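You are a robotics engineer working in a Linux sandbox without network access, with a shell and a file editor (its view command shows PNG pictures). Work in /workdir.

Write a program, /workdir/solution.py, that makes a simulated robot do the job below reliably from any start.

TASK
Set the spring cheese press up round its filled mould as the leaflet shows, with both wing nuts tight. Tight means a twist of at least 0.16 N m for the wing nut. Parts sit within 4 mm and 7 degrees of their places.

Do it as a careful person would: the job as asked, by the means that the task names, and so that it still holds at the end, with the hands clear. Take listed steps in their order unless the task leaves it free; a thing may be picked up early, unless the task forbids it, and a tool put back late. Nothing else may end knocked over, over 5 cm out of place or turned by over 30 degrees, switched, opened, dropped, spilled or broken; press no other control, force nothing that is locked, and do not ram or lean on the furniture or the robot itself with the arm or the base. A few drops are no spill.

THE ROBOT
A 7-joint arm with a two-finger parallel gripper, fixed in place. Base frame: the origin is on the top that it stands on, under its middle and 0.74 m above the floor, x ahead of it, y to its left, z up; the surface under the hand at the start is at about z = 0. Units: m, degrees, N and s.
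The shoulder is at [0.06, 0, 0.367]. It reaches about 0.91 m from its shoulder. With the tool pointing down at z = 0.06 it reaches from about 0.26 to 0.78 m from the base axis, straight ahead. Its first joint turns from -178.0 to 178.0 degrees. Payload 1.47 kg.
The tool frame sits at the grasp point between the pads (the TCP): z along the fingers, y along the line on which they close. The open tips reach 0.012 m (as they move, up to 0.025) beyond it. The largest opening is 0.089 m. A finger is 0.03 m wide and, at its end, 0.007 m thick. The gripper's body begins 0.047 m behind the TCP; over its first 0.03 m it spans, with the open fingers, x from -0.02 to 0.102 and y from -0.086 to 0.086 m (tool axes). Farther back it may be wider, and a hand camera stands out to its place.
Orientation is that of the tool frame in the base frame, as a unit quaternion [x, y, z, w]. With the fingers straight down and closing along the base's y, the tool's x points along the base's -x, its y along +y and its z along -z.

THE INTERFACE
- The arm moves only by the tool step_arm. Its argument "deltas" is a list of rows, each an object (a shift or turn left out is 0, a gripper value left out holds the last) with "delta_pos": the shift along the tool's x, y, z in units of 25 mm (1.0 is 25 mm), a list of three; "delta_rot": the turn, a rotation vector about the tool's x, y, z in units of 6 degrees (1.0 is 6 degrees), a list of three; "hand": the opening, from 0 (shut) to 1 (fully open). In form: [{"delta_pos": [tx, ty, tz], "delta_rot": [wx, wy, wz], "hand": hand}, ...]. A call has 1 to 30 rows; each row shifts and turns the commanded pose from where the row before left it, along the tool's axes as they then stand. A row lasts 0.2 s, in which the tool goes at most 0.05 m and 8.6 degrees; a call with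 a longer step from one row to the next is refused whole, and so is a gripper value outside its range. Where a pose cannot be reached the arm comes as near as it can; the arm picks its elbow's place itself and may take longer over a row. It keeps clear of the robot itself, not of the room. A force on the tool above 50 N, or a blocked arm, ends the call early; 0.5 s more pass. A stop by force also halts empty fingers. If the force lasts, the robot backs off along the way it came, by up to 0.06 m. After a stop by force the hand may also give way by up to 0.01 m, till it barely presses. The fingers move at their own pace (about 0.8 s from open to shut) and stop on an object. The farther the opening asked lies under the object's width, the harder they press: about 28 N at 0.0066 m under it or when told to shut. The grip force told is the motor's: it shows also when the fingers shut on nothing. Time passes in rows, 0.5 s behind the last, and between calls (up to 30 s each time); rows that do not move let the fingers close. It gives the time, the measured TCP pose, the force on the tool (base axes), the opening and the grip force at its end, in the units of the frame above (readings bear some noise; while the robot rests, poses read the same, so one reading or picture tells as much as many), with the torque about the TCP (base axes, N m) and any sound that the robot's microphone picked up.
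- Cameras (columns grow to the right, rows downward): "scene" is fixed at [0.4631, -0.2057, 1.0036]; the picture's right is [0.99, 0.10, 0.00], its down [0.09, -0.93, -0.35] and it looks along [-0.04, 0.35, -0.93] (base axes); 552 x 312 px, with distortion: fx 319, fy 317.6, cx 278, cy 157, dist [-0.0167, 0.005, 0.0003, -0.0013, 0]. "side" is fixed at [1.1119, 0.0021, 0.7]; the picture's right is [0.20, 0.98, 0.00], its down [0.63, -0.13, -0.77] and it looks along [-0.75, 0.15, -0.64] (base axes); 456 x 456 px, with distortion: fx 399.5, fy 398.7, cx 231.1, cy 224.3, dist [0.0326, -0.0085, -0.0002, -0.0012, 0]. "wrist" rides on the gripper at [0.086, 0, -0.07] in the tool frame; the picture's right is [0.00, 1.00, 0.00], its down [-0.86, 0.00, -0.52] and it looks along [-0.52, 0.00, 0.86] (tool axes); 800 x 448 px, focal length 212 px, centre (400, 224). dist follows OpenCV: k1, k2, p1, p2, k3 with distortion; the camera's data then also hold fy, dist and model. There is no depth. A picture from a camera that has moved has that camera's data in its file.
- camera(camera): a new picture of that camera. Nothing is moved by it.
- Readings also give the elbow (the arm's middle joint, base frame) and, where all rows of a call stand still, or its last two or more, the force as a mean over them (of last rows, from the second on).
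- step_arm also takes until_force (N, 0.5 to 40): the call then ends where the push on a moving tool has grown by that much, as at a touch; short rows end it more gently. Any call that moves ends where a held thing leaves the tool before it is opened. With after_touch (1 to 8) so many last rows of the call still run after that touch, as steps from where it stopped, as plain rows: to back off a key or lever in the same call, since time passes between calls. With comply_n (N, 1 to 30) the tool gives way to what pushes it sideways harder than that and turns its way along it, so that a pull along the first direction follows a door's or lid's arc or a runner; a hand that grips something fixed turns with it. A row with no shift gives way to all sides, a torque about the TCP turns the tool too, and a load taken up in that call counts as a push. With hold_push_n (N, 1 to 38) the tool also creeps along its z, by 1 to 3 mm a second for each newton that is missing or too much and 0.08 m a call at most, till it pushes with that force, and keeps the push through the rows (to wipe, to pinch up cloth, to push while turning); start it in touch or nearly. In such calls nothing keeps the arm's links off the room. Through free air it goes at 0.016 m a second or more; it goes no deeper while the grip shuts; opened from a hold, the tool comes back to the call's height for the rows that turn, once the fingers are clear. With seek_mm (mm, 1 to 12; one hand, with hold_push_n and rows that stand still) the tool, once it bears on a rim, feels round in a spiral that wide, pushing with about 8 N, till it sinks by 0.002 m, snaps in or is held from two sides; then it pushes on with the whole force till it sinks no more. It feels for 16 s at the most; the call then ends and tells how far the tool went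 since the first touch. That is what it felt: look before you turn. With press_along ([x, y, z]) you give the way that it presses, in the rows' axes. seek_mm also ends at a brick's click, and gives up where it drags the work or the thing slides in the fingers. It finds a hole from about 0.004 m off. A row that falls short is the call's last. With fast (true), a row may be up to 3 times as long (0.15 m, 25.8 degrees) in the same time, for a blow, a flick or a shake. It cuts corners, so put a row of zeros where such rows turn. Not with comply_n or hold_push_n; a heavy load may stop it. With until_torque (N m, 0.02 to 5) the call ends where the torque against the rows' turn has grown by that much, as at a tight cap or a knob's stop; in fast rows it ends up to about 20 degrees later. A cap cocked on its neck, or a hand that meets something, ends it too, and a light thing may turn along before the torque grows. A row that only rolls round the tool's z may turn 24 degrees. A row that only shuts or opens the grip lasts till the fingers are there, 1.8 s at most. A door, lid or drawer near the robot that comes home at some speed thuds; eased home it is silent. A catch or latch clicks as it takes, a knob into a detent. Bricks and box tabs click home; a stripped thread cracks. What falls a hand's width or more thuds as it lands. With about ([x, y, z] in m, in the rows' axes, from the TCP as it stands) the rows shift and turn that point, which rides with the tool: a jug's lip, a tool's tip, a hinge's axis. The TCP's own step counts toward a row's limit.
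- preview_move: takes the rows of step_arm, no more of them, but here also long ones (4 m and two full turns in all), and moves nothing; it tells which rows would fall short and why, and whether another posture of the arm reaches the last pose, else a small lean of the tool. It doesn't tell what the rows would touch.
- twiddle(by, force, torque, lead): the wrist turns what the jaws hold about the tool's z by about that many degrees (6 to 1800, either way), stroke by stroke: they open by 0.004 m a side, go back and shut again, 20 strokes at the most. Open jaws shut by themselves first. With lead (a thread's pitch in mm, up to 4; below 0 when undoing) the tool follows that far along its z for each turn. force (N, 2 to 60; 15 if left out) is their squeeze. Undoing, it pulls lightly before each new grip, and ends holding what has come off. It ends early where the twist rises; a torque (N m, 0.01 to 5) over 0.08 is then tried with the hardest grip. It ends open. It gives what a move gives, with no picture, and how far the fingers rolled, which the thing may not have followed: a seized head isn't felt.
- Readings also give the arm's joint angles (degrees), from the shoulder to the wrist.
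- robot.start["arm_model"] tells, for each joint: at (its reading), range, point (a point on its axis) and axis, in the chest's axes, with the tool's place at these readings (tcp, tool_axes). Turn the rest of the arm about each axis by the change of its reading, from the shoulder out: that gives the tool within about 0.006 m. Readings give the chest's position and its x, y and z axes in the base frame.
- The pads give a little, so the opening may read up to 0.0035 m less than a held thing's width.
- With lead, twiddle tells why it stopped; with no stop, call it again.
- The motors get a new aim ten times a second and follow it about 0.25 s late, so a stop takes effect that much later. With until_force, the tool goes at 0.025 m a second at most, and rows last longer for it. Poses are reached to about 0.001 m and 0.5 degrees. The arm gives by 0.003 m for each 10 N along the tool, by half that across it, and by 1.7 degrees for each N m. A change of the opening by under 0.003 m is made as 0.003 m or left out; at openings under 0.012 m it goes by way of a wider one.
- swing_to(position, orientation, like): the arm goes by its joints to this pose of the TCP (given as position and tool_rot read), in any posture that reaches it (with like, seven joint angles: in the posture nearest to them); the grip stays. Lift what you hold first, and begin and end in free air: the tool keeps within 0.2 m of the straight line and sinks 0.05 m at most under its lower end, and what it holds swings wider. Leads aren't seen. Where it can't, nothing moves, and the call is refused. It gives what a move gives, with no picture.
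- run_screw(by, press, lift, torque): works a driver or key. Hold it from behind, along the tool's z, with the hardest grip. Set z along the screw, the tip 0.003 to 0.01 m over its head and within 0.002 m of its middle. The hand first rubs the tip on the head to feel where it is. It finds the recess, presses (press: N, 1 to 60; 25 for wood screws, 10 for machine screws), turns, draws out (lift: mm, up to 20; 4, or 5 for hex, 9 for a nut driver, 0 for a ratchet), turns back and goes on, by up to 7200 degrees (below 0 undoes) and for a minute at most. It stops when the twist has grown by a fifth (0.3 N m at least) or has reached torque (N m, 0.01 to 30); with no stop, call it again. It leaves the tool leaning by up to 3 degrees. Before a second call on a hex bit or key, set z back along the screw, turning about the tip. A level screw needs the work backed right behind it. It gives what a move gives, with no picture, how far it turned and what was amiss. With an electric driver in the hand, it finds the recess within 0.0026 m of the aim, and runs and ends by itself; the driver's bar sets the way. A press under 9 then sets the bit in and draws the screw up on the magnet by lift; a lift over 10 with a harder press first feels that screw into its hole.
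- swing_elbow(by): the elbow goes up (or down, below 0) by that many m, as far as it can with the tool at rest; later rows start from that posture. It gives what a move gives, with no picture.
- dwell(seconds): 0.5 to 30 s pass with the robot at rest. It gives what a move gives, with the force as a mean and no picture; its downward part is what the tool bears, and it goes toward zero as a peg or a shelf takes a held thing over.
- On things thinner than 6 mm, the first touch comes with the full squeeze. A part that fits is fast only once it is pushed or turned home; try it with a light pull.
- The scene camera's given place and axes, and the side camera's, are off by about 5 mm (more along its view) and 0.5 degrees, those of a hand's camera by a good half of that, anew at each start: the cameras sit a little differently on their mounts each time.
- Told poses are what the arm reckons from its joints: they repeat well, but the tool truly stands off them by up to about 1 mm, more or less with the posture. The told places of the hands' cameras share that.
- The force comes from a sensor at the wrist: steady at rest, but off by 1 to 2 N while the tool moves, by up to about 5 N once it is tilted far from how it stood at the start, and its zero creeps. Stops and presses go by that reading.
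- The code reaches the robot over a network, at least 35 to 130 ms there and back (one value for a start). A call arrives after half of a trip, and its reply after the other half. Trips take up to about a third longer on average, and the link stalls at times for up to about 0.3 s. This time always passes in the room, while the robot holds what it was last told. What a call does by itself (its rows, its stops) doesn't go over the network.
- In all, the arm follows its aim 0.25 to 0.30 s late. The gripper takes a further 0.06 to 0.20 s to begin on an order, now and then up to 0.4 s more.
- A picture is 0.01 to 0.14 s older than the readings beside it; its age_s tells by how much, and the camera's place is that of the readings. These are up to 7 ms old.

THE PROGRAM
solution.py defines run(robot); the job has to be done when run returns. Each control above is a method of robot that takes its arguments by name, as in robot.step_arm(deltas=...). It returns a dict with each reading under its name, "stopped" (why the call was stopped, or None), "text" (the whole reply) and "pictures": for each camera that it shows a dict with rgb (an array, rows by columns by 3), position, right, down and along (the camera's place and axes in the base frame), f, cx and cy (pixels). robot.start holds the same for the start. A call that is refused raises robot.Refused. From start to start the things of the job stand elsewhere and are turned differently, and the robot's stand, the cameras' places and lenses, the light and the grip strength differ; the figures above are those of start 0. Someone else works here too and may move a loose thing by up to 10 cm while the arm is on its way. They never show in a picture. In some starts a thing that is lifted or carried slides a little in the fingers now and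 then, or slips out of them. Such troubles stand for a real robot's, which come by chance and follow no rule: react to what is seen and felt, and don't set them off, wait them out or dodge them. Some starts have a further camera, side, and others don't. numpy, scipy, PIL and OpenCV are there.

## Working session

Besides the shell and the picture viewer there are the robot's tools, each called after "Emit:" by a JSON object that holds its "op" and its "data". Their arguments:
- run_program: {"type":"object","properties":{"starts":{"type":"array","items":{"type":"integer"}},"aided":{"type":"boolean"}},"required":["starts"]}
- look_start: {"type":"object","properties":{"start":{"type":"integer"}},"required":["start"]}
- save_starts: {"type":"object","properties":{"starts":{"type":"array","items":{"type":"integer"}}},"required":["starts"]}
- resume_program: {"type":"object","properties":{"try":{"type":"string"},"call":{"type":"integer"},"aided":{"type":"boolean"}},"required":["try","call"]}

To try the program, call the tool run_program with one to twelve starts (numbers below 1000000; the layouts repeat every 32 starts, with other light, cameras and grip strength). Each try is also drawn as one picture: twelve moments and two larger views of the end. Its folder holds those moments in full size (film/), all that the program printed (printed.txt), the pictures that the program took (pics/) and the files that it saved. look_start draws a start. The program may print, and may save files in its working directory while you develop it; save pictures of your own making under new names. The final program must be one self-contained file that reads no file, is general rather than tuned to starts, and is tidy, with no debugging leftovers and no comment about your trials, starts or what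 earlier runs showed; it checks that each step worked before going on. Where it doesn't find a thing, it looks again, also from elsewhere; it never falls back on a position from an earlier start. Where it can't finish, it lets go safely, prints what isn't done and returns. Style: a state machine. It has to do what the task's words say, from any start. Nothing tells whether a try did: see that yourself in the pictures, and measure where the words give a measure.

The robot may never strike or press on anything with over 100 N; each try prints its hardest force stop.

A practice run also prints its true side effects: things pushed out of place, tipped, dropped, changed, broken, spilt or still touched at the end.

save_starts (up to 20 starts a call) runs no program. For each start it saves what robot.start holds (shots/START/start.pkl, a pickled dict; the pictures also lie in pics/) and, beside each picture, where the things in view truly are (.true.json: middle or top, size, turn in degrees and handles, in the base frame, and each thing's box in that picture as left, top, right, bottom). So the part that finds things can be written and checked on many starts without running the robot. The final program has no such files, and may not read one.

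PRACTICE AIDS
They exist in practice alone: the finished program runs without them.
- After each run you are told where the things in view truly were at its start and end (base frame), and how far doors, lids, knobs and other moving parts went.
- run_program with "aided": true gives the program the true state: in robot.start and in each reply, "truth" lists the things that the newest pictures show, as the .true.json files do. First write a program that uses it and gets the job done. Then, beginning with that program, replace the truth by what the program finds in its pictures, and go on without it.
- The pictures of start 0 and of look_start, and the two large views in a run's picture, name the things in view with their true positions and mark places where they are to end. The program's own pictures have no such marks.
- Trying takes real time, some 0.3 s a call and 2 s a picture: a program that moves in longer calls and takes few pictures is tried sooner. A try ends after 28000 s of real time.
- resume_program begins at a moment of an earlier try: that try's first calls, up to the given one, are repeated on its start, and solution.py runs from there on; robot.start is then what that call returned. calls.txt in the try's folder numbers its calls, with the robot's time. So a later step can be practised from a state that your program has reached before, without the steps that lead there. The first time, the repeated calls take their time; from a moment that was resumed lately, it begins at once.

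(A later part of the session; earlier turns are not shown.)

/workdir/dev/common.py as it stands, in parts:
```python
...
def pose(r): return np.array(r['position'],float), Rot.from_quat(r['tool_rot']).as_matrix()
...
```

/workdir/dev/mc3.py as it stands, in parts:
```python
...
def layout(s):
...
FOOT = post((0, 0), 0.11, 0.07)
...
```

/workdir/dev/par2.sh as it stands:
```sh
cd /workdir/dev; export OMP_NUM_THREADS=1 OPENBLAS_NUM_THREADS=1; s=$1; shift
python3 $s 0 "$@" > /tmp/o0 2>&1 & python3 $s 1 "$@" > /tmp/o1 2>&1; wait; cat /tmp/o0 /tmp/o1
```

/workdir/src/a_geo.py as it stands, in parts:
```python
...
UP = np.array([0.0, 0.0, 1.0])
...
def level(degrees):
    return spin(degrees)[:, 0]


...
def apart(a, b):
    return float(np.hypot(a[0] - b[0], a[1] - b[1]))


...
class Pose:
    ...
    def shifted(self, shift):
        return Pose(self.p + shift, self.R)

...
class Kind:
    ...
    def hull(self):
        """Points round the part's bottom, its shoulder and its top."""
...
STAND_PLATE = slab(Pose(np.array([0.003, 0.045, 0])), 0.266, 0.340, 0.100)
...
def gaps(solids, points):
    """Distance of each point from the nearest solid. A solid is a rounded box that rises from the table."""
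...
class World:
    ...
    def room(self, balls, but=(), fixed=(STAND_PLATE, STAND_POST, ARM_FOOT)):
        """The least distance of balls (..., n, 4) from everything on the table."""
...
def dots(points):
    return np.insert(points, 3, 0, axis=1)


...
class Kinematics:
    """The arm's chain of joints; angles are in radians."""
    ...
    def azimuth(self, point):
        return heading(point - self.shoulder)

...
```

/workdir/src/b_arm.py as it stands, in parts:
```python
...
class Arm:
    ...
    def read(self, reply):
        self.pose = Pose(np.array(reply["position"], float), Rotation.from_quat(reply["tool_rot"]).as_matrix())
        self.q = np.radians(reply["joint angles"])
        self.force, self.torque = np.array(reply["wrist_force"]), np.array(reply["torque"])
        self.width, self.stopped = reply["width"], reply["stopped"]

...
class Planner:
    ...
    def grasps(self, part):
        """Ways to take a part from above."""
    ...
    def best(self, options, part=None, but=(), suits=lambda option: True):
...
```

Emit:
{"op": "run_program", "data": {"starts": [392,393,394,395,396,397,398,399,400,401,402,403], "aided": true}}

```text
start 392: the program ran to its end; ended at 758 s after 430 calls; force stops 0; side effects: none; picture: runs/062_start392/film.png
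truly, at the start (base frame, m): press base middle [0.397, 0.249, 0.096], turned -8.0 degrees; drip dish middle [0.191, 0.115, 0.01], turned 13.0 degrees; filled cheese mould middle [0.192, 0.309, 0.036], turned 136.0 degrees; cheese follower middle [0.718, 0.278, 0.022], turned 123.0 degrees; cross bar middle [0.444, 0.035, 0.009], turned -132.0 degrees; press spring middle [0.357, 0.364, 0.014], turned 178.0 degrees; thrust collar middle [0.305, 0.089, 0.005], turned -47.0 degrees; press spring middle [0.578, 0.116, 0.014], turned -2.0 degrees; thrust collar middle [0.588, 0.27, 0.005], turned 124.0 degrees; wing nut middle [0.617, 0.217, 0.008], turned -154.0 degrees; wing nut middle [0.665, 0.117, 0.008], turned -155.0 degrees
truly, at the end (base frame, m): press base middle [0.397, 0.248, 0.096], turned -8.0 degrees; drip dish middle [0.397, 0.247, 0.042], turned -44.0 degrees; filled cheese mould middle [0.396, 0.248, 0.071], turned 38.0 degrees; cheese follower middle [0.396, 0.248, 0.103], turned 56.0 degrees; cross bar middle [0.397, 0.248, 0.134], turned 172.0 degrees; press spring middle [0.484, 0.236, 0.157], turned -164.0 degrees; thrust collar middle [0.309, 0.259, 0.176], turned 17.0 degrees; press spring middle [0.309, 0.259, 0.157], turned 80.0 degrees; thrust collar middle [0.484, 0.236, 0.175], turned -122.0 degrees; wing nut middle [0.484, 0.236, 0.191], turned 92.0 degrees; wing nut middle [0.309, 0.26, 0.191], turned 94.0 degrees; cheese press leaflet middle [0.394, 0.514, 0.133], turned 3.0 degrees
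The press is set up, and both wing nuts are tight.

start 393: the program ran to its end; ended at 865 s after 467 calls; force stops 0; side effects: none; picture: runs/062_start393/film.png
truly, at the start (base frame, m): press base middle [0.338, -0.095, 0.096], turned -39.0 degrees; drip dish middle [0.094, -0.185, 0.01], turned -47.0 degrees; filled cheese mould middle [0.209, 0.064, 0.036], turned -156.0 degrees; cheese follower middle [0.648, -0.26, 0.022], turned 130.0 degrees; cross bar middle [0.125, -0.306, 0.009], turned -134.0 degrees; press spring middle [0.484, -0.247, 0.014], turned -160.0 degrees; thrust collar middle [0.218, -0.352, 0.005], turned -166.0 degrees; press spring middle [0.503, -0.177, 0.014], turned -17.0 degrees; thrust collar middle [0.401, -0.251, 0.005], turned 79.0 degrees; wing nut middle [0.421, -0.379, 0.008], turned 30.0 degrees; wing nut middle [0.438, -0.29, 0.008], turned -33.0 degrees
truly, at the end (base frame, m): press base middle [0.339, -0.092, 0.096], turned -39.0 degrees; drip dish middle [0.34, -0.091, 0.042], turned -65.0 degrees; filled cheese mould middle [0.339, -0.092, 0.071], turned 179.0 degrees; cheese follower middle [0.339, -0.092, 0.103], turned 165.0 degrees; cross bar middle [0.339, -0.092, 0.134], turned -39.0 degrees; press spring middle [0.271, -0.037, 0.157], turned -107.0 degrees; thrust collar middle [0.271, -0.036, 0.175], turned -56.0 degrees; press spring middle [0.407, -0.148, 0.157], turned 3.0 degrees; thrust collar middle [0.407, -0.148, 0.175], turned 173.0 degrees; wing nut middle [0.407, -0.148, 0.191], turned -121.0 degrees; wing nut middle [0.271, -0.037, 0.191], turned -122.0 degrees; cheese press leaflet middle [0.514, 0.075, 0.133], turned -45.0 degrees
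approach: the drip dish is not where it was
The press is set up, and both wing nuts are tight.

start 394: the program ran to its end; ended at 763 s after 424 calls; force stops 0; side effects: none; picture: runs/062_start394/film.png
truly, at the start (base frame, m): press base middle [0.387, 0.227, 0.096], turned -2.0 degrees; drip dish middle [0.2, 0.046, 0.01], turned 8.0 degrees; filled cheese mould middle [0.181, 0.286, 0.036], turned 104.0 degrees; cheese follower middle [0.624, 0.209, 0.022], turned 173.0 degrees; cross bar middle [0.48, 0.016, 0.009], turned 165.0 degrees; press spring middle [0.672, 0.018, 0.014], turned -60.0 degrees; thrust collar middle [0.712, 0.217, 0.005], turned 37.0 degrees; press spring middle [0.445, 0.347, 0.014], turned -13.0 degrees; thrust collar middle [0.653, 0.074, 0.005], turned -38.0 degrees; wing nut middle [0.569, 0.322, 0.008], turned 96.0 degrees; wing nut middle [0.586, -0.068, 0.008], turned 90.0 degrees; cheese press leaflet middle [0.337, 0.5, 0.133], turned 5.0 degrees
truly, at the end (base frame, m): press base middle [0.387, 0.226, 0.096], turned -2.0 degrees; drip dish middle [0.388, 0.225, 0.042], turned -13.0 degrees; filled cheese mould middle [0.387, 0.226, 0.071], turned 12.0 degrees; cheese follower middle [0.386, 0.227, 0.103], turned -146.0 degrees; cross bar middle [0.387, 0.227, 0.134], turned 178.0 degrees; press spring middle [0.475, 0.223, 0.157], turned 20.0 degrees; thrust collar middle [0.299, 0.23, 0.175], turned 109.0 degrees; press spring middle [0.299, 0.229, 0.157], turned 20.0 degrees; thrust collar middle [0.475, 0.223, 0.175], turned 50.0 degrees; wing nut middle [0.299, 0.23, 0.191], turned -83.0 degrees; wing nut middle [0.475, 0.223, 0.191], turned -84.0 degrees; cheese press leaflet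 middle [0.337, 0.5, 0.133], turned 5.0 degrees
The press is set up, and both wing nuts are tight.

start 395: the program ran to its end; ended at 765 s after 440 calls; force stops 0; side effects: none; picture: runs/062_start395/film.png
truly, at the start (base frame, m): press base middle [0.469, -0.176, 0.096], turned -42.0 degrees; drip dish middle [0.214, -0.113, 0.01], turned -78.0 degrees; filled cheese mould middle [0.375, 0.075, 0.036], turned -41.0 degrees; cheese follower middle [0.676, -0.34, 0.022], turned -156.0 degrees; cross bar middle [0.416, -0.471, 0.009], turned 143.0 degrees; press spring middle [0.339, -0.243, 0.014], turned -88.0 degrees; thrust collar middle [0.627, -0.429, 0.005], turned -12.0 degrees; press spring middle [0.451, -0.015, 0.014], turned 41.0 degrees; thrust collar middle [0.64, -0.174, 0.005], turned 113.0 degrees; wing nut middle [0.389, -0.288, 0.008], turned -24.0 degrees; wing nut middle [0.74, -0.243, 0.008], turned 49.0 degrees; cheese press leaflet middle [0.642, 0.063, 0.133], turned -46.0 degrees
truly, at the end (base frame, m): press base middle [0.468, -0.176, 0.096], turned -42.0 degrees; drip dish middle [0.468, -0.176, 0.042], turned -108.0 degrees; filled cheese mould middle [0.469, -0.175, 0.071], turned -69.0 degrees; cheese follower middle [0.469, -0.175, 0.103], turned 142.0 degrees; cross bar middle [0.469, -0.176, 0.134], turned 138.0 degrees; press spring middle [0.533, -0.235, 0.157], turned 5.0 degrees; thrust collar middle [0.403, -0.117, 0.175], turned 70.0 degrees; press spring middle [0.403, -0.116, 0.157], turned 25.0 degrees; thrust collar middle [0.534, -0.235, 0.175], turned 160.0 degrees; wing nut middle [0.533, -0.235, 0.191], turned -125.0 degrees; wing nut middle [0.403, -0.116, 0.191], turned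 -124.0 degrees; cheese press leaflet middle [0.642, 0.063, 0.133], turned -46.0 degrees
The press is set up, and both wing nuts are tight.

start 396: the program ran to its end; ended at 788 s after 467 calls; force stops 0; side effects: none; picture: runs/062_start396/film.png
truly, at the start (base frame, m): press base middle [0.207, 0.487, 0.096], turned 72.0 degrees; drip dish middle [0.095, 0.72, 0.01], turned -92.0 degrees; filled cheese mould middle [0.267, 0.738, 0.036], turned 149.0 degrees; cheese follower middle [0.135, 0.278, 0.022], turned 116.0 degrees; cross bar middle [0.066, 0.531, 0.009], turned -88.0 degrees; press spring middle [-0.118, 0.301, 0.014], turned 47.0 degrees; thrust collar middle [0.285, 0.19, 0.005], turned 11.0 degrees; press spring middle [-0.013, 0.393, 0.014], turned 32.0 degrees; thrust collar middle [0.264, 0.275, 0.005], turned 152.0 degrees; wing nut middle [-0.04, 0.451, 0.008], turned 155.0 degrees; wing nut middle [0.0, 0.598, 0.008], turned -142.0 degrees; cheese press leaflet middle [0.448, 0.557, 0.133], turned -90.0 degrees
truly, at the end (base frame, m): press base middle [0.206, 0.487, 0.096], turned 72.0 degrees; drip dish middle [0.207, 0.487, 0.042], turned -51.0 degrees; filled cheese mould middle [0.206, 0.488, 0.071], turned -124.0 degrees; cheese follower middle [0.207, 0.488, 0.103], turned 54.0 degrees; cross bar middle [0.206, 0.487, 0.134], turned -108.0 degrees; press spring middle [0.18, 0.404, 0.157], turned 43.0 degrees; thrust collar middle [0.234, 0.571, 0.175], turned 129.0 degrees; press spring middle [0.233, 0.572, 0.157], turned 114.0 degrees; thrust collar middle [0.18, 0.404, 0.175], turned 96.0 degrees; wing nut middle [0.233, 0.571, 0.191], turned 172.0 degrees; wing nut middle [0.18,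 0.403, 0.191], turned 170.0 degrees; cheese press leaflet middle [0.448, 0.557, 0.133], turned -90.0 degrees
The press is set up, and both wing nuts are tight.

start 397: the program ran to its end; ended at 811 s after 456 calls; force stops 0; side effects: none; picture: runs/062_start397/film.png
truly, at the start (base frame, m): press base middle [0.444, 0.173, 0.096], turned -96.0 degrees; drip dish middle [0.205, -0.024, 0.01], turned -10.0 degrees; filled cheese mould middle [0.215, 0.218, 0.036], turned 1.0 degrees; cheese follower middle [0.762, 0.18, 0.022], turned -133.0 degrees; cross bar middle [0.344, -0.104, 0.009], turned 89.0 degrees; press spring middle [0.688, -0.045, 0.014], turned -83.0 degrees; thrust collar middle [0.709, 0.047, 0.005], turned -88.0 degrees; press spring middle [0.654, 0.163, 0.014], turned 97.0 degrees; thrust collar middle [0.514, 0.014, 0.005], turned -94.0 degrees; wing nut middle [0.575, 0.049, 0.008], turned 24.0 degrees; wing nut middle [0.531, -0.044, 0.008], turned -59.0 degrees; cheese press leaflet middle [0.351, 0.418, 0.133], turned 1.0 degrees
truly, at the end (base frame, m): press base middle [0.442, 0.173, 0.096], turned -97.0 degrees; drip dish middle [0.442, 0.173, 0.042], turned 76.0 degrees; filled cheese mould middle [0.443, 0.173, 0.071], turned -110.0 degrees; cheese follower middle [0.443, 0.174, 0.103], turned 160.0 degrees; cross bar middle [0.443, 0.173, 0.134], turned -97.0 degrees; press spring middle [0.454, 0.26, 0.157], turned -88.0 degrees; thrust collar middle [0.453, 0.26, 0.176], turned -120.0 degrees; press spring middle [0.433, 0.085, 0.157], turned 74.0 degrees; thrust collar middle [0.433, 0.085, 0.175], turned -41.0 degrees; wing nut middle [0.432, 0.085, 0.191], turned -179.0 degrees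; wing nut middle [0.453, 0.26, 0.191], turned -162.0 degrees; cheese press leaflet middle [0.351, 0.418, 0.133], turned 1.0 degrees
approach: the collar is not where it was
The press is set up, and both wing nuts are tight.

start 398: the program ran to its end; ended at 615 s after 208 calls; force stops 0; side effects: none; picture: runs/062_start398/film.png
truly, at the start (base frame, m): press base middle [0.33, 0.292, 0.096], turned 5.0 degrees; drip dish middle [0.094, 0.277, 0.01], turned -5.0 degrees; filled cheese mould middle [0.05, 0.397, 0.036], turned 91.0 degrees; cheese follower middle [0.532, 0.389, 0.022], turned -169.0 degrees; cross bar middle [0.338, 0.166, 0.009], turned 178.0 degrees; press spring middle [0.332, 0.417, 0.014], turned 33.0 degrees; thrust collar middle [0.279, 0.084, 0.005], turned -151.0 degrees; press spring middle [0.448, 0.406, 0.014], turned -165.0 degrees; thrust collar middle [0.574, 0.107, 0.005], turned -165.0 degrees; wing nut middle [0.69, 0.189, 0.008], turned -112.0 degrees; wing nut middle [0.521, 0.208, 0.008], turned 57.0 degrees; cheese press leaflet middle [0.355, 0.569, 0.133], turned 0.0 degrees
truly, at the end (base frame, m): press base middle [0.33, 0.292, 0.096], turned 5.0 degrees; drip dish middle [0.069, 0.18, 0.01], turned -1.0 degrees; filled cheese mould middle [0.05, 0.397, 0.036], turned 91.0 degrees; cheese follower middle [0.532, 0.389, 0.022], turned -169.0 degrees; cross bar middle [0.338, 0.166, 0.009], turned 178.0 degrees; press spring middle [0.332, 0.417, 0.014], turned 33.0 degrees; thrust collar middle [0.279, 0.084, 0.005], turned -151.0 degrees; press spring middle [0.448, 0.406, 0.014], turned -165.0 degrees; thrust collar middle [0.574, 0.107, 0.005], turned -165.0 degrees; wing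 nut middle [0.69, 0.189, 0.008], turned -112.0 degrees; wing nut middle [0.521, 0.208, 0.008], turned 57.0 degrees; cheese press leaflet middle [0.355, 0.569, 0.133], turned 0.0 degrees
approach: the drip dish is not where it was
choose: the drip dish is not in sight
choose: the drip dish is not in sight
plan: there is no room to take the drip dish
choose: the drip dish is not in sight
choose: the drip dish is not in sight
plan: there is no room to take the drip dish
choose: the drip dish is not in sight
choose: the drip dish is not in sight
plan: there is no room to take the drip dish
choose: the drip dish is not in sight
choose: the drip dish is not in sight
Not done: drip dish not fitted, mould not fitted, follower not fitted, cross bar not fitted, spring not fitted, spring not fitted, collar not fitted, collar not fitted, wing nut not fitted, wing nut not fitted, wing nut not tight, wing nut not tight

start 399: the program ran to its end; ended at 824 s after 451 calls; force stops 0; side effects: none; picture: runs/062_start399/film.png
truly, at the start (base frame, m): press base middle [0.422, 0.352, 0.096], turned 0.0 degrees; drip dish middle [0.179, 0.167, 0.01], turned -14.0 degrees; filled cheese mould middle [0.214, 0.351, 0.036], turned 61.0 degrees; cheese follower middle [0.606, 0.239, 0.022], turned 78.0 degrees; cross bar middle [0.343, 0.142, 0.009], turned -99.0 degrees; press spring middle [0.586, 0.058, 0.014], turned 101.0 degrees; thrust collar middle [0.449, 0.211, 0.005], turned -72.0 degrees; press spring middle [0.483, 0.109, 0.014], turned 95.0 degrees; thrust collar middle [0.606, 0.131, 0.005], turned 170.0 degrees; wing nut middle [0.501, 0.155, 0.008], turned 164.0 degrees; wing nut middle [0.704, 0.171, 0.008], turned -44.0 degrees
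truly, at the end (base frame, m): press base middle [0.422, 0.351, 0.096], turned 0.0 degrees; drip dish middle [0.422, 0.352, 0.042], turned -79.0 degrees; filled cheese mould middle [0.422, 0.351, 0.071], turned 46.0 degrees; cheese follower middle [0.422, 0.352, 0.103], turned 124.0 degrees; cross bar middle [0.422, 0.352, 0.134], turned 180.0 degrees; press spring middle [0.51, 0.352, 0.157], turned -168.0 degrees; thrust collar middle [0.334, 0.351, 0.175], turned -22.0 degrees; press spring middle [0.334, 0.352, 0.157], turned -112.0 degrees; thrust collar middle [0.51, 0.352, 0.175], turned -119.0 degrees; wing nut middle [0.334, 0.351, 0.191], turned -85.0 degrees; wing nut middle [0.51, 0.351, 0.191], turned 87.0 degrees; cheese press leaflet middle [0.435, 0.557, 0.133], turned -4.0 degrees
approach: the spring is not where it was
The press is set up, and both wing nuts are tight.

start 400: the program ran to its end; ended at 784 s after 445 calls; force stops 0; side effects: none; picture: runs/062_start400/film.png
truly, at the start (base frame, m): press base middle [0.3, 0.23, 0.096], turned 0.0 degrees; drip dish middle [0.233, 0.032, 0.01], turned 88.0 degrees; filled cheese mould middle [0.059, 0.32, 0.036], turned 36.0 degrees; cheese follower middle [0.69, 0.184, 0.022], turned 10.0 degrees; cross bar middle [0.48, 0.22, 0.009], turned 98.0 degrees; press spring middle [0.416, -0.001, 0.014], turned -65.0 degrees; thrust collar middle [0.508, 0.038, 0.005], turned -106.0 degrees; press spring middle [0.319, -0.014, 0.014], turned 82.0 degrees; thrust collar middle [0.592, 0.326, 0.005], turned 160.0 degrees; wing nut middle [0.254, 0.36, 0.008], turned -48.0 degrees; wing nut middle [0.611, 0.055, 0.008], turned -102.0 degrees; cheese press leaflet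 middle [0.338, 0.514, 0.133], turned 3.0 degrees
truly, at the end (base frame, m): press base middle [0.3, 0.229, 0.096], turned 0.0 degrees; drip dish middle [0.3, 0.228, 0.042], turned 73.0 degrees; filled cheese mould middle [0.3, 0.228, 0.071], turned 96.0 degrees; cheese follower middle [0.301, 0.229, 0.103], turned 40.0 degrees; cross bar middle [0.3, 0.229, 0.134], turned 0.0 degrees; press spring middle [0.388, 0.23, 0.157], turned 24.0 degrees; thrust collar middle [0.389, 0.23, 0.176], turned -17.0 degrees; press spring middle [0.212, 0.229, 0.157], turned 173.0 degrees; thrust collar middle [0.212, 0.229, 0.175], turned -140.0 degrees; wing nut middle [0.212, 0.228, 0.191], turned -81.0 degrees; wing nut middle [0.388, 0.229, 0.191], turned -81.0 degrees; cheese press leaflet middle [0.338, 0.514, 0.133], turned 3.0 degrees
The press is set up, and both wing nuts are tight.

start 401: the program ran to its end; ended at 746 s after 440 calls; force stops 0; side effects: none; picture: runs/062_start401/film.png
truly, at the start (base frame, m): press base middle [0.519, 0.301, 0.096], turned -4.0 degrees; drip dish middle [0.254, 0.17, 0.01], turned -35.0 degrees; filled cheese mould middle [0.192, 0.364, 0.036], turned -80.0 degrees; cheese follower middle [0.758, 0.301, 0.022], turned -167.0 degrees; cross bar middle [0.456, 0.148, 0.009], turned -2.0 degrees; press spring middle [0.637, 0.135, 0.014], turned 25.0 degrees; thrust collar middle [0.707, 0.201, 0.005], turned 108.0 degrees; press spring middle [0.859, 0.22, 0.014], turned -111.0 degrees; thrust collar middle [0.685, 0.113, 0.005], turned -103.0 degrees; wing nut middle [0.589, 0.058, 0.008], turned -58.0 degrees; wing nut middle [0.457, 0.045, 0.008], turned -169.0 degrees; tin whey basin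 middle [-0.04, 0.573, 0.031], turned -90.0 degrees; cheese press leaflet middle [0.542, 0.522, 0.133], turned -1.0 degrees
truly, at the end (base frame, m): press base middle [0.519, 0.3, 0.096], turned -4.0 degrees; drip dish middle [0.519, 0.301, 0.042], turned -68.0 degrees; filled cheese mould middle [0.519, 0.3, 0.071], turned -114.0 degrees; cheese follower middle [0.519, 0.299, 0.103], turned -111.0 degrees; cross bar middle [0.52, 0.3, 0.134], turned -4.0 degrees; press spring middle [0.608, 0.293, 0.157], turned 110.0 degrees; thrust collar middle [0.608, 0.293, 0.175], turned 179.0 degrees; press spring middle [0.431, 0.306, 0.157], turned -38.0 degrees; thrust collar middle [0.431, 0.306, 0.175], turned -18.0 degrees; wing nut middle [0.432, 0.306, 0.191], turned 96.0 degrees; wing nut middle [0.607, 0.293, 0.191], turned -84.0 degrees; cheese press leaflet middle [0.542, 0.522, 0.133], turned -1.0 degrees
The press is set up, and both wing nuts are tight.

start 402: the program ran to its end; ended at 773 s after 437 calls; force stops 0; side effects: none; picture: runs/062_start402/film.png
truly, at the start (base frame, m): press base middle [0.45, 0.13, 0.096], turned 0.0 degrees; drip dish middle [0.228, 0.049, 0.01], turned 9.0 degrees; filled cheese mould middle [0.153, 0.295, 0.036], turned -34.0 degrees; cheese follower middle [0.74, 0.155, 0.022], turned -27.0 degrees; cross bar middle [0.401, -0.099, 0.009], turned 66.0 degrees; press spring middle [0.598, 0.158, 0.014], turned 145.0 degrees; thrust collar middle [0.493, 0.0, 0.005], turned -127.0 degrees; press spring middle [0.616, 0.11, 0.014], turned -47.0 degrees; thrust collar middle [0.625, 0.23, 0.005], turned -76.0 degrees; wing nut middle [0.771, 0.03, 0.008], turned -59.0 degrees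; wing nut middle [0.55, -0.078, 0.008], turned -138.0 degrees; cheese press leaflet middle [0.461, 0.372, 0.133], turned 0.0 degrees
truly, at the end (base frame, m): press base middle [0.45, 0.13, 0.096], turned 0.0 degrees; drip dish middle [0.449, 0.131, 0.042], turned -4.0 degrees; filled cheese mould middle [0.449, 0.131, 0.071], turned -79.0 degrees; cheese follower middle [0.45, 0.131, 0.103], turned 3.0 degrees; cross bar middle [0.449, 0.131, 0.134], turned 0.0 degrees; press spring middle [0.362, 0.131, 0.157], turned -125.0 degrees; thrust collar middle [0.538, 0.13, 0.176], turned -68.0 degrees; press spring middle [0.538, 0.13, 0.157], turned 110.0 degrees; thrust collar middle [0.362, 0.131, 0.175], turned 89.0 degrees; wing nut middle [0.538, 0.13, 0.191], turned 98.0 degrees; wing nut middle [0.362, 0.13, 0.191], turned 99.0 degrees; cheese press leaflet middle [0.461, 0.372, 0.133], turned 0.0 degrees
The press is set up, and both wing nuts are tight.

start 403: the program ran to its end; ended at 795 s after 463 calls; force stops 0; side effects: none; picture: runs/062_start403/film.png
truly, at the start (base frame, m): press base middle [0.262, 0.43, 0.096], turned 65.0 degrees; drip dish middle [0.203, 0.155, 0.01], turned 51.0 degrees; filled cheese mould middle [0.074, 0.32, 0.036], turned -8.0 degrees; cheese follower middle [0.409, 0.699, 0.022], turned -29.0 degrees; cross bar middle [0.437, 0.197, 0.009], turned -38.0 degrees; press spring middle [0.631, 0.337, 0.014], turned 92.0 degrees; thrust collar middle [0.639, 0.39, 0.005], turned 91.0 degrees; press spring middle [0.336, 0.59, 0.014], turned -76.0 degrees; thrust collar middle [0.461, 0.301, 0.005], turned -167.0 degrees; wing nut middle [0.557, 0.603, 0.008], turned 146.0 degrees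; wing nut middle [0.506, 0.241, 0.008], turned -83.0 degrees; cheese press leaflet middle [0.121, 0.643, 0.133], turned 45.0 degrees
truly, at the end (base frame, m): press base middle [0.263, 0.43, 0.096], turned 65.0 degrees; drip dish middle [0.263, 0.429, 0.042], turned -35.0 degrees; filled cheese mould middle [0.262, 0.429, 0.071], turned -123.0 degrees; cheese follower middle [0.262, 0.429, 0.103], turned -114.0 degrees; cross bar middle [0.264, 0.429, 0.134], turned 65.0 degrees; press spring middle [0.3, 0.509, 0.157], turned 5.0 degrees; thrust collar middle [0.226, 0.35, 0.176], turned -143.0 degrees; press spring middle [0.226, 0.351, 0.157], turned 63.0 degrees; thrust collar middle [0.3, 0.509, 0.175], turned -101.0 degrees; wing nut middle [0.3, 0.509, 0.191], turned 163.0 degrees; wing nut middle [0.225, 0.35, 0.191], turned -16.0 degrees; cheese press leaflet middle [0.121, 0.643, 0.133], turned 45.0 degrees
The press is set up, and both wing nuts are tight.
```

View /workdir/runs/062_start398/film.png

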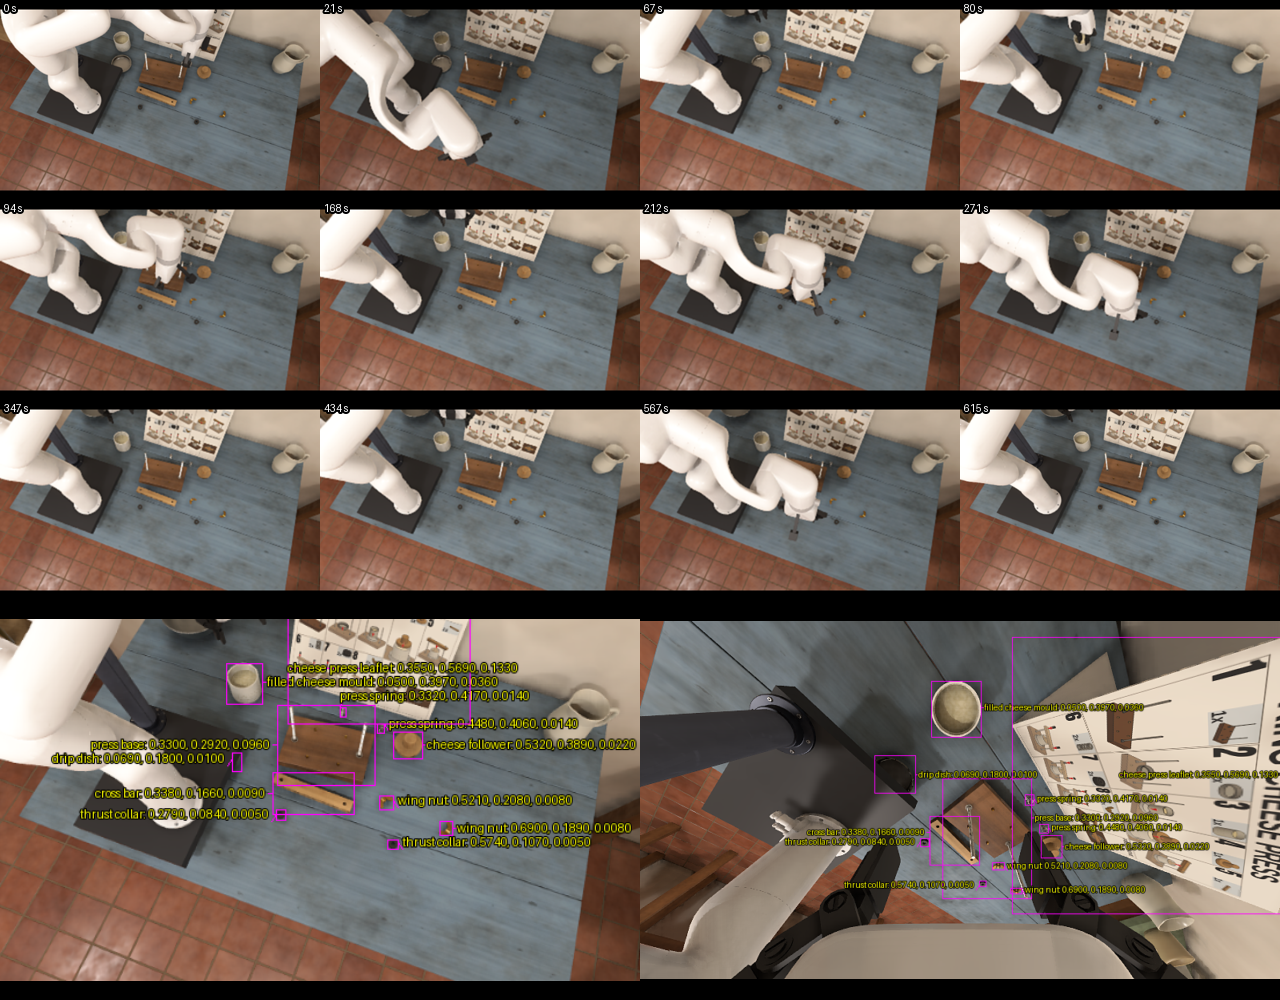

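```bash
cd /workdir; grep -n "CANDIDATES drip\|  drip dish\|PIC\|SETBACK" runs/062_start398/log.txt | cut -c1-150 | head -70; cat dev/sheet.py | head -30
```

```text
5:  PIC 1 
7:  PIC 2 
9:  PIC 3 
11:  PIC 4 
18:    drip dish NONE
30:  PIC 5 
32:  PIC 6 
34:  PIC 7 
36:  PIC 8 
38:  PIC 9 
40:  PIC 10 
47:  CANDIDATES drip dish [0.39, 0.02, 0.0, 0.0, 0.0]
54:    drip dish err [-0.5 -1.  -0.1] yaw 0.0 lean 0/0
69:  PIC 11 
72:  PIC 12 
74:SETBACK the drip dish is not where it was
81:  PIC 13 
83:  PIC 14 
85:  PIC 15 
87:  PIC 16 
89:  PIC 17 
91:  PIC 18 
98:  CANDIDATES drip dish [0.11, 0.02, 0.0, 0.14, 0.0]
105:    drip dish NONE
118:  PIC 19 
120:  PIC 20 
122:  PIC 21 
124:  PIC 22 
126:  PIC 23 
128:  PIC 24 
135:  CANDIDATES drip dish [0.02, 0.14, 0.0]
142:    drip dish NONE
153:SETBACK the drip dish is not in sight
160:  PIC 25 
162:  PIC 26 
164:  PIC 27 
166:  PIC 28 
168:  PIC 29 
170:  PIC 30 
177:  CANDIDATES drip dish [0.02, 0.0, 0.0, 0.0, 0.0, 0.0]
184:    drip dish NONE
195:SETBACK the drip dish is not in sight
202:  PIC 31 
204:  PIC 32 
206:  PIC 33 
208:  PIC 34 
210:  PIC 35 
212:  PIC 36 
219:  CANDIDATES drip dish [0.02, 0.0, 0.0, 0.14, 0.0, 0.0]
226:    drip dish err [ 0.3 -1.   0. ] yaw 0.0 lean 0/0
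238:SETBACK there is no room to take the drip dish
245:  PIC 37 
247:  PIC 38 
249:  PIC 39 
251:  PIC 40 
253:  PIC 41 
255:  PIC 42 
262:  CANDIDATES drip dish [0.02, 0.0, 0.0, 0.0, 0.01]
269:    drip dish NONE
280:SETBACK the drip dish is not in sight
287:  PIC 43 
289:  PIC 44 
291:  PIC 45 
293:  PIC 46 
295:  PIC 47 
297:  PIC 48 
304:  CANDIDATES drip dish [0.02, 0.0, 0.0, 0.0]
311:    drip dish NONE
322:SETBACK the drip dish is not in sight
329:  PIC 49 
import sys, pickle, cv2, numpy as np, glob
def load(f):
    d = pickle.load(open(f, "rb")); d["pic"]["rgb"] = cv2.imdecode(d["pic"]["png"], 1)[:, :, ::-1].copy(); return d
def sheet(ims, cols, out="/tmp/sheet.png"):
    h = max(i.shape[0] for i in ims); w = max(i.shape[1] for i in ims)
    ims = [cv2.copyMakeBorder(i, 0, h - i.shape[0] + 2, 0, w - i.shape[1] + 2, cv2.BORDER_CONSTANT) for i in ims]
    while len(ims) % cols: ims.append(np.zeros_like(ims[0]))
    cv2.imwrite(out, np.vstack([np.hstack(ims[i:i + cols]) for i in range(0, len(ims), cols)])[:, :, ::-1])
if __name__ == "__main__":
    run, cols, mode = sys.argv[1], int(sys.argv[2]), sys.argv[3]
    ims = []
    for n in sys.argv[4:]:
        d = load(f"/workdir/runs/{run}/p{int(n):03d}.pkl"); im = d["pic"]["rgb"]
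        if mode == "mid": im = im[60:400, 230:570].copy()
        if mode == "zoom": im = cv2.resize(im[130:350, 290:510], None, fx=2, fy=2, interpolation=cv2.INTER_CUBIC)
        cv2.putText(im, f"{n} {d['tag']}", (4, 14), 0, 0.45, (255, 0, 0), 1); ims.append(im)
    sheet(ims, cols)
```

```bash
cd /workdir/dev; cat > mc4.py <<'EOF'
exec(open("/workdir/dev/mc3.py").read().split('if __name__')[0])
rng = np.random.default_rng(1 + half); res = collections.Counter(); t0 = time.time()
for s in range(half, 32, 2):
    st, w, T = layout(s); kin = Kinematics(st); pl = Planner(kin, w)
    part = w.steps[0]; home = part.pose
    if home is None: continue
    for k in range(N):
        for _ in range(50):
            part.pose = home.shifted(level(rng.uniform(0, 360)) * rng.uniform(0.04, 0.1))
            pts = dots(part.pose(part.kind.hull()))
            if w.room(pts, [part], fixed=(FOOT,)) > 0.004: break
        ok = pl.best(pl.grasps(part), part) is not None
        res[ok] += 1
        out = gaps([STAND_PLATE], part.pose.p + UP * 0.0) ; out = gaps([STAND_PLATE], pts[:16, :3]).max()
        if not ok or out < 0.06: print(s, ok, part.pose.p.round(3)[:2], "r", round(apart(part.pose.p, kin.shoulder), 3), "az", round(kin.azimuth(part.pose.p)), "sticks out", round(out * 1e3))
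print(res, round(time.time() - t0))
EOF
bash par2.sh mc4.py 12; cd ..; grep -h "is not where it was" runs/0[3-6]*/printed.txt | sort | uniq -c; ls -d runs/0[3-6]* | wc -l
```

```text
0 True [0.14 0.1 ] r 0.131 az 53 sticks out 56
2 False [0.12 0.14] r 0.156 az 67 sticks out 39
8 True [0.14 0.11] r 0.135 az 52 sticks out 60
8 False [0.12 0.18] r 0.186 az 73 sticks out 32
8 True [0.13 0.11] r 0.129 az 56 sticks out 50
8 False [0.12 0.17] r 0.182 az 73 sticks out 32
8 True [0.14 0.16] r 0.181 az 64 sticks out 57
14 False [0.09 0.2 ] r 0.2 az 82 sticks out 37
14 True [0.1  0.22] r 0.22 az 81 sticks out 56
14 True [0.04 0.22] r 0.221 az 95 sticks out 59
14 False [0.12 0.18] r 0.193 az 73 sticks out 34
20 True [0.13 0.13] r 0.146 az 62 sticks out 47
20 True [0.13 0.14] r 0.152 az 63 sticks out 46
20 True [0.14 0.12] r 0.146 az 56 sticks out 60
20 True [0.13 0.15] r 0.169 az 66 sticks out 46
20 True [0.14 0.18] r 0.198 az 66 sticks out 59
20 True [0.14 0.11] r 0.133 az 55 sticks out 55
22 True [ 0.12 -0.13] r 0.146 az -64 sticks out 60
24 False [0.12 0.16] r 0.173 az 70 sticks out 39
24 False [0.1  0.14] r 0.143 az 72 sticks out 23
30 True [0.12 0.18] r 0.188 az 70 sticks out 41
30 False [0.09 0.16] r 0.159 az 79 sticks out 8
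30 False [0.12 0.12] r 0.137 az 65 sticks out 35
Counter({True: 183, False: 9}) 280
11 True [ 0.13 -0.12] r 0.143 az -59 sticks out 51
15 True [0.12 0.13] r 0.144 az 63 sticks out 43
15 True [0.12 0.17] r 0.182 az 69 sticks out 42
15 False [0.11 0.16] r 0.166 az 71 sticks out 32
15 True [0.14 0.13] r 0.157 az 58 sticks out 60
19 True [0.13 0.18] r 0.195 az 70 sticks out 43
19 True [0.12 0.16] r 0.176 az 69 sticks out 42
25 True [0.13 0.16] r 0.177 az 66 sticks out 51
25 False [0.09 0.16] r 0.161 az 81 sticks out 3
25 False [0.12 0.18] r 0.188 az 72 sticks out 37
Counter({True: 189, False: 3}) 310
      2 approach: the collar is not where it was
      3 approach: the drip dish is not where it was
      1 approach: the follower is not where it was
      1 approach: the mould is not where it was
      4 approach: the spring is not where it was
      2 drag: the follower is not where it was
      7 pick: the collar is not where it was
      9 pick: the cross bar is not where it was
     12 pick: the drip dish is not where it was
      2 pick: the follower is not where it was
      6 pick: the mould is not where it was
      8 pick: the spring is not where it was
      8 pick: the wing nut is not where it was
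     18 stand_up: the wing nut is not where it was
229
```

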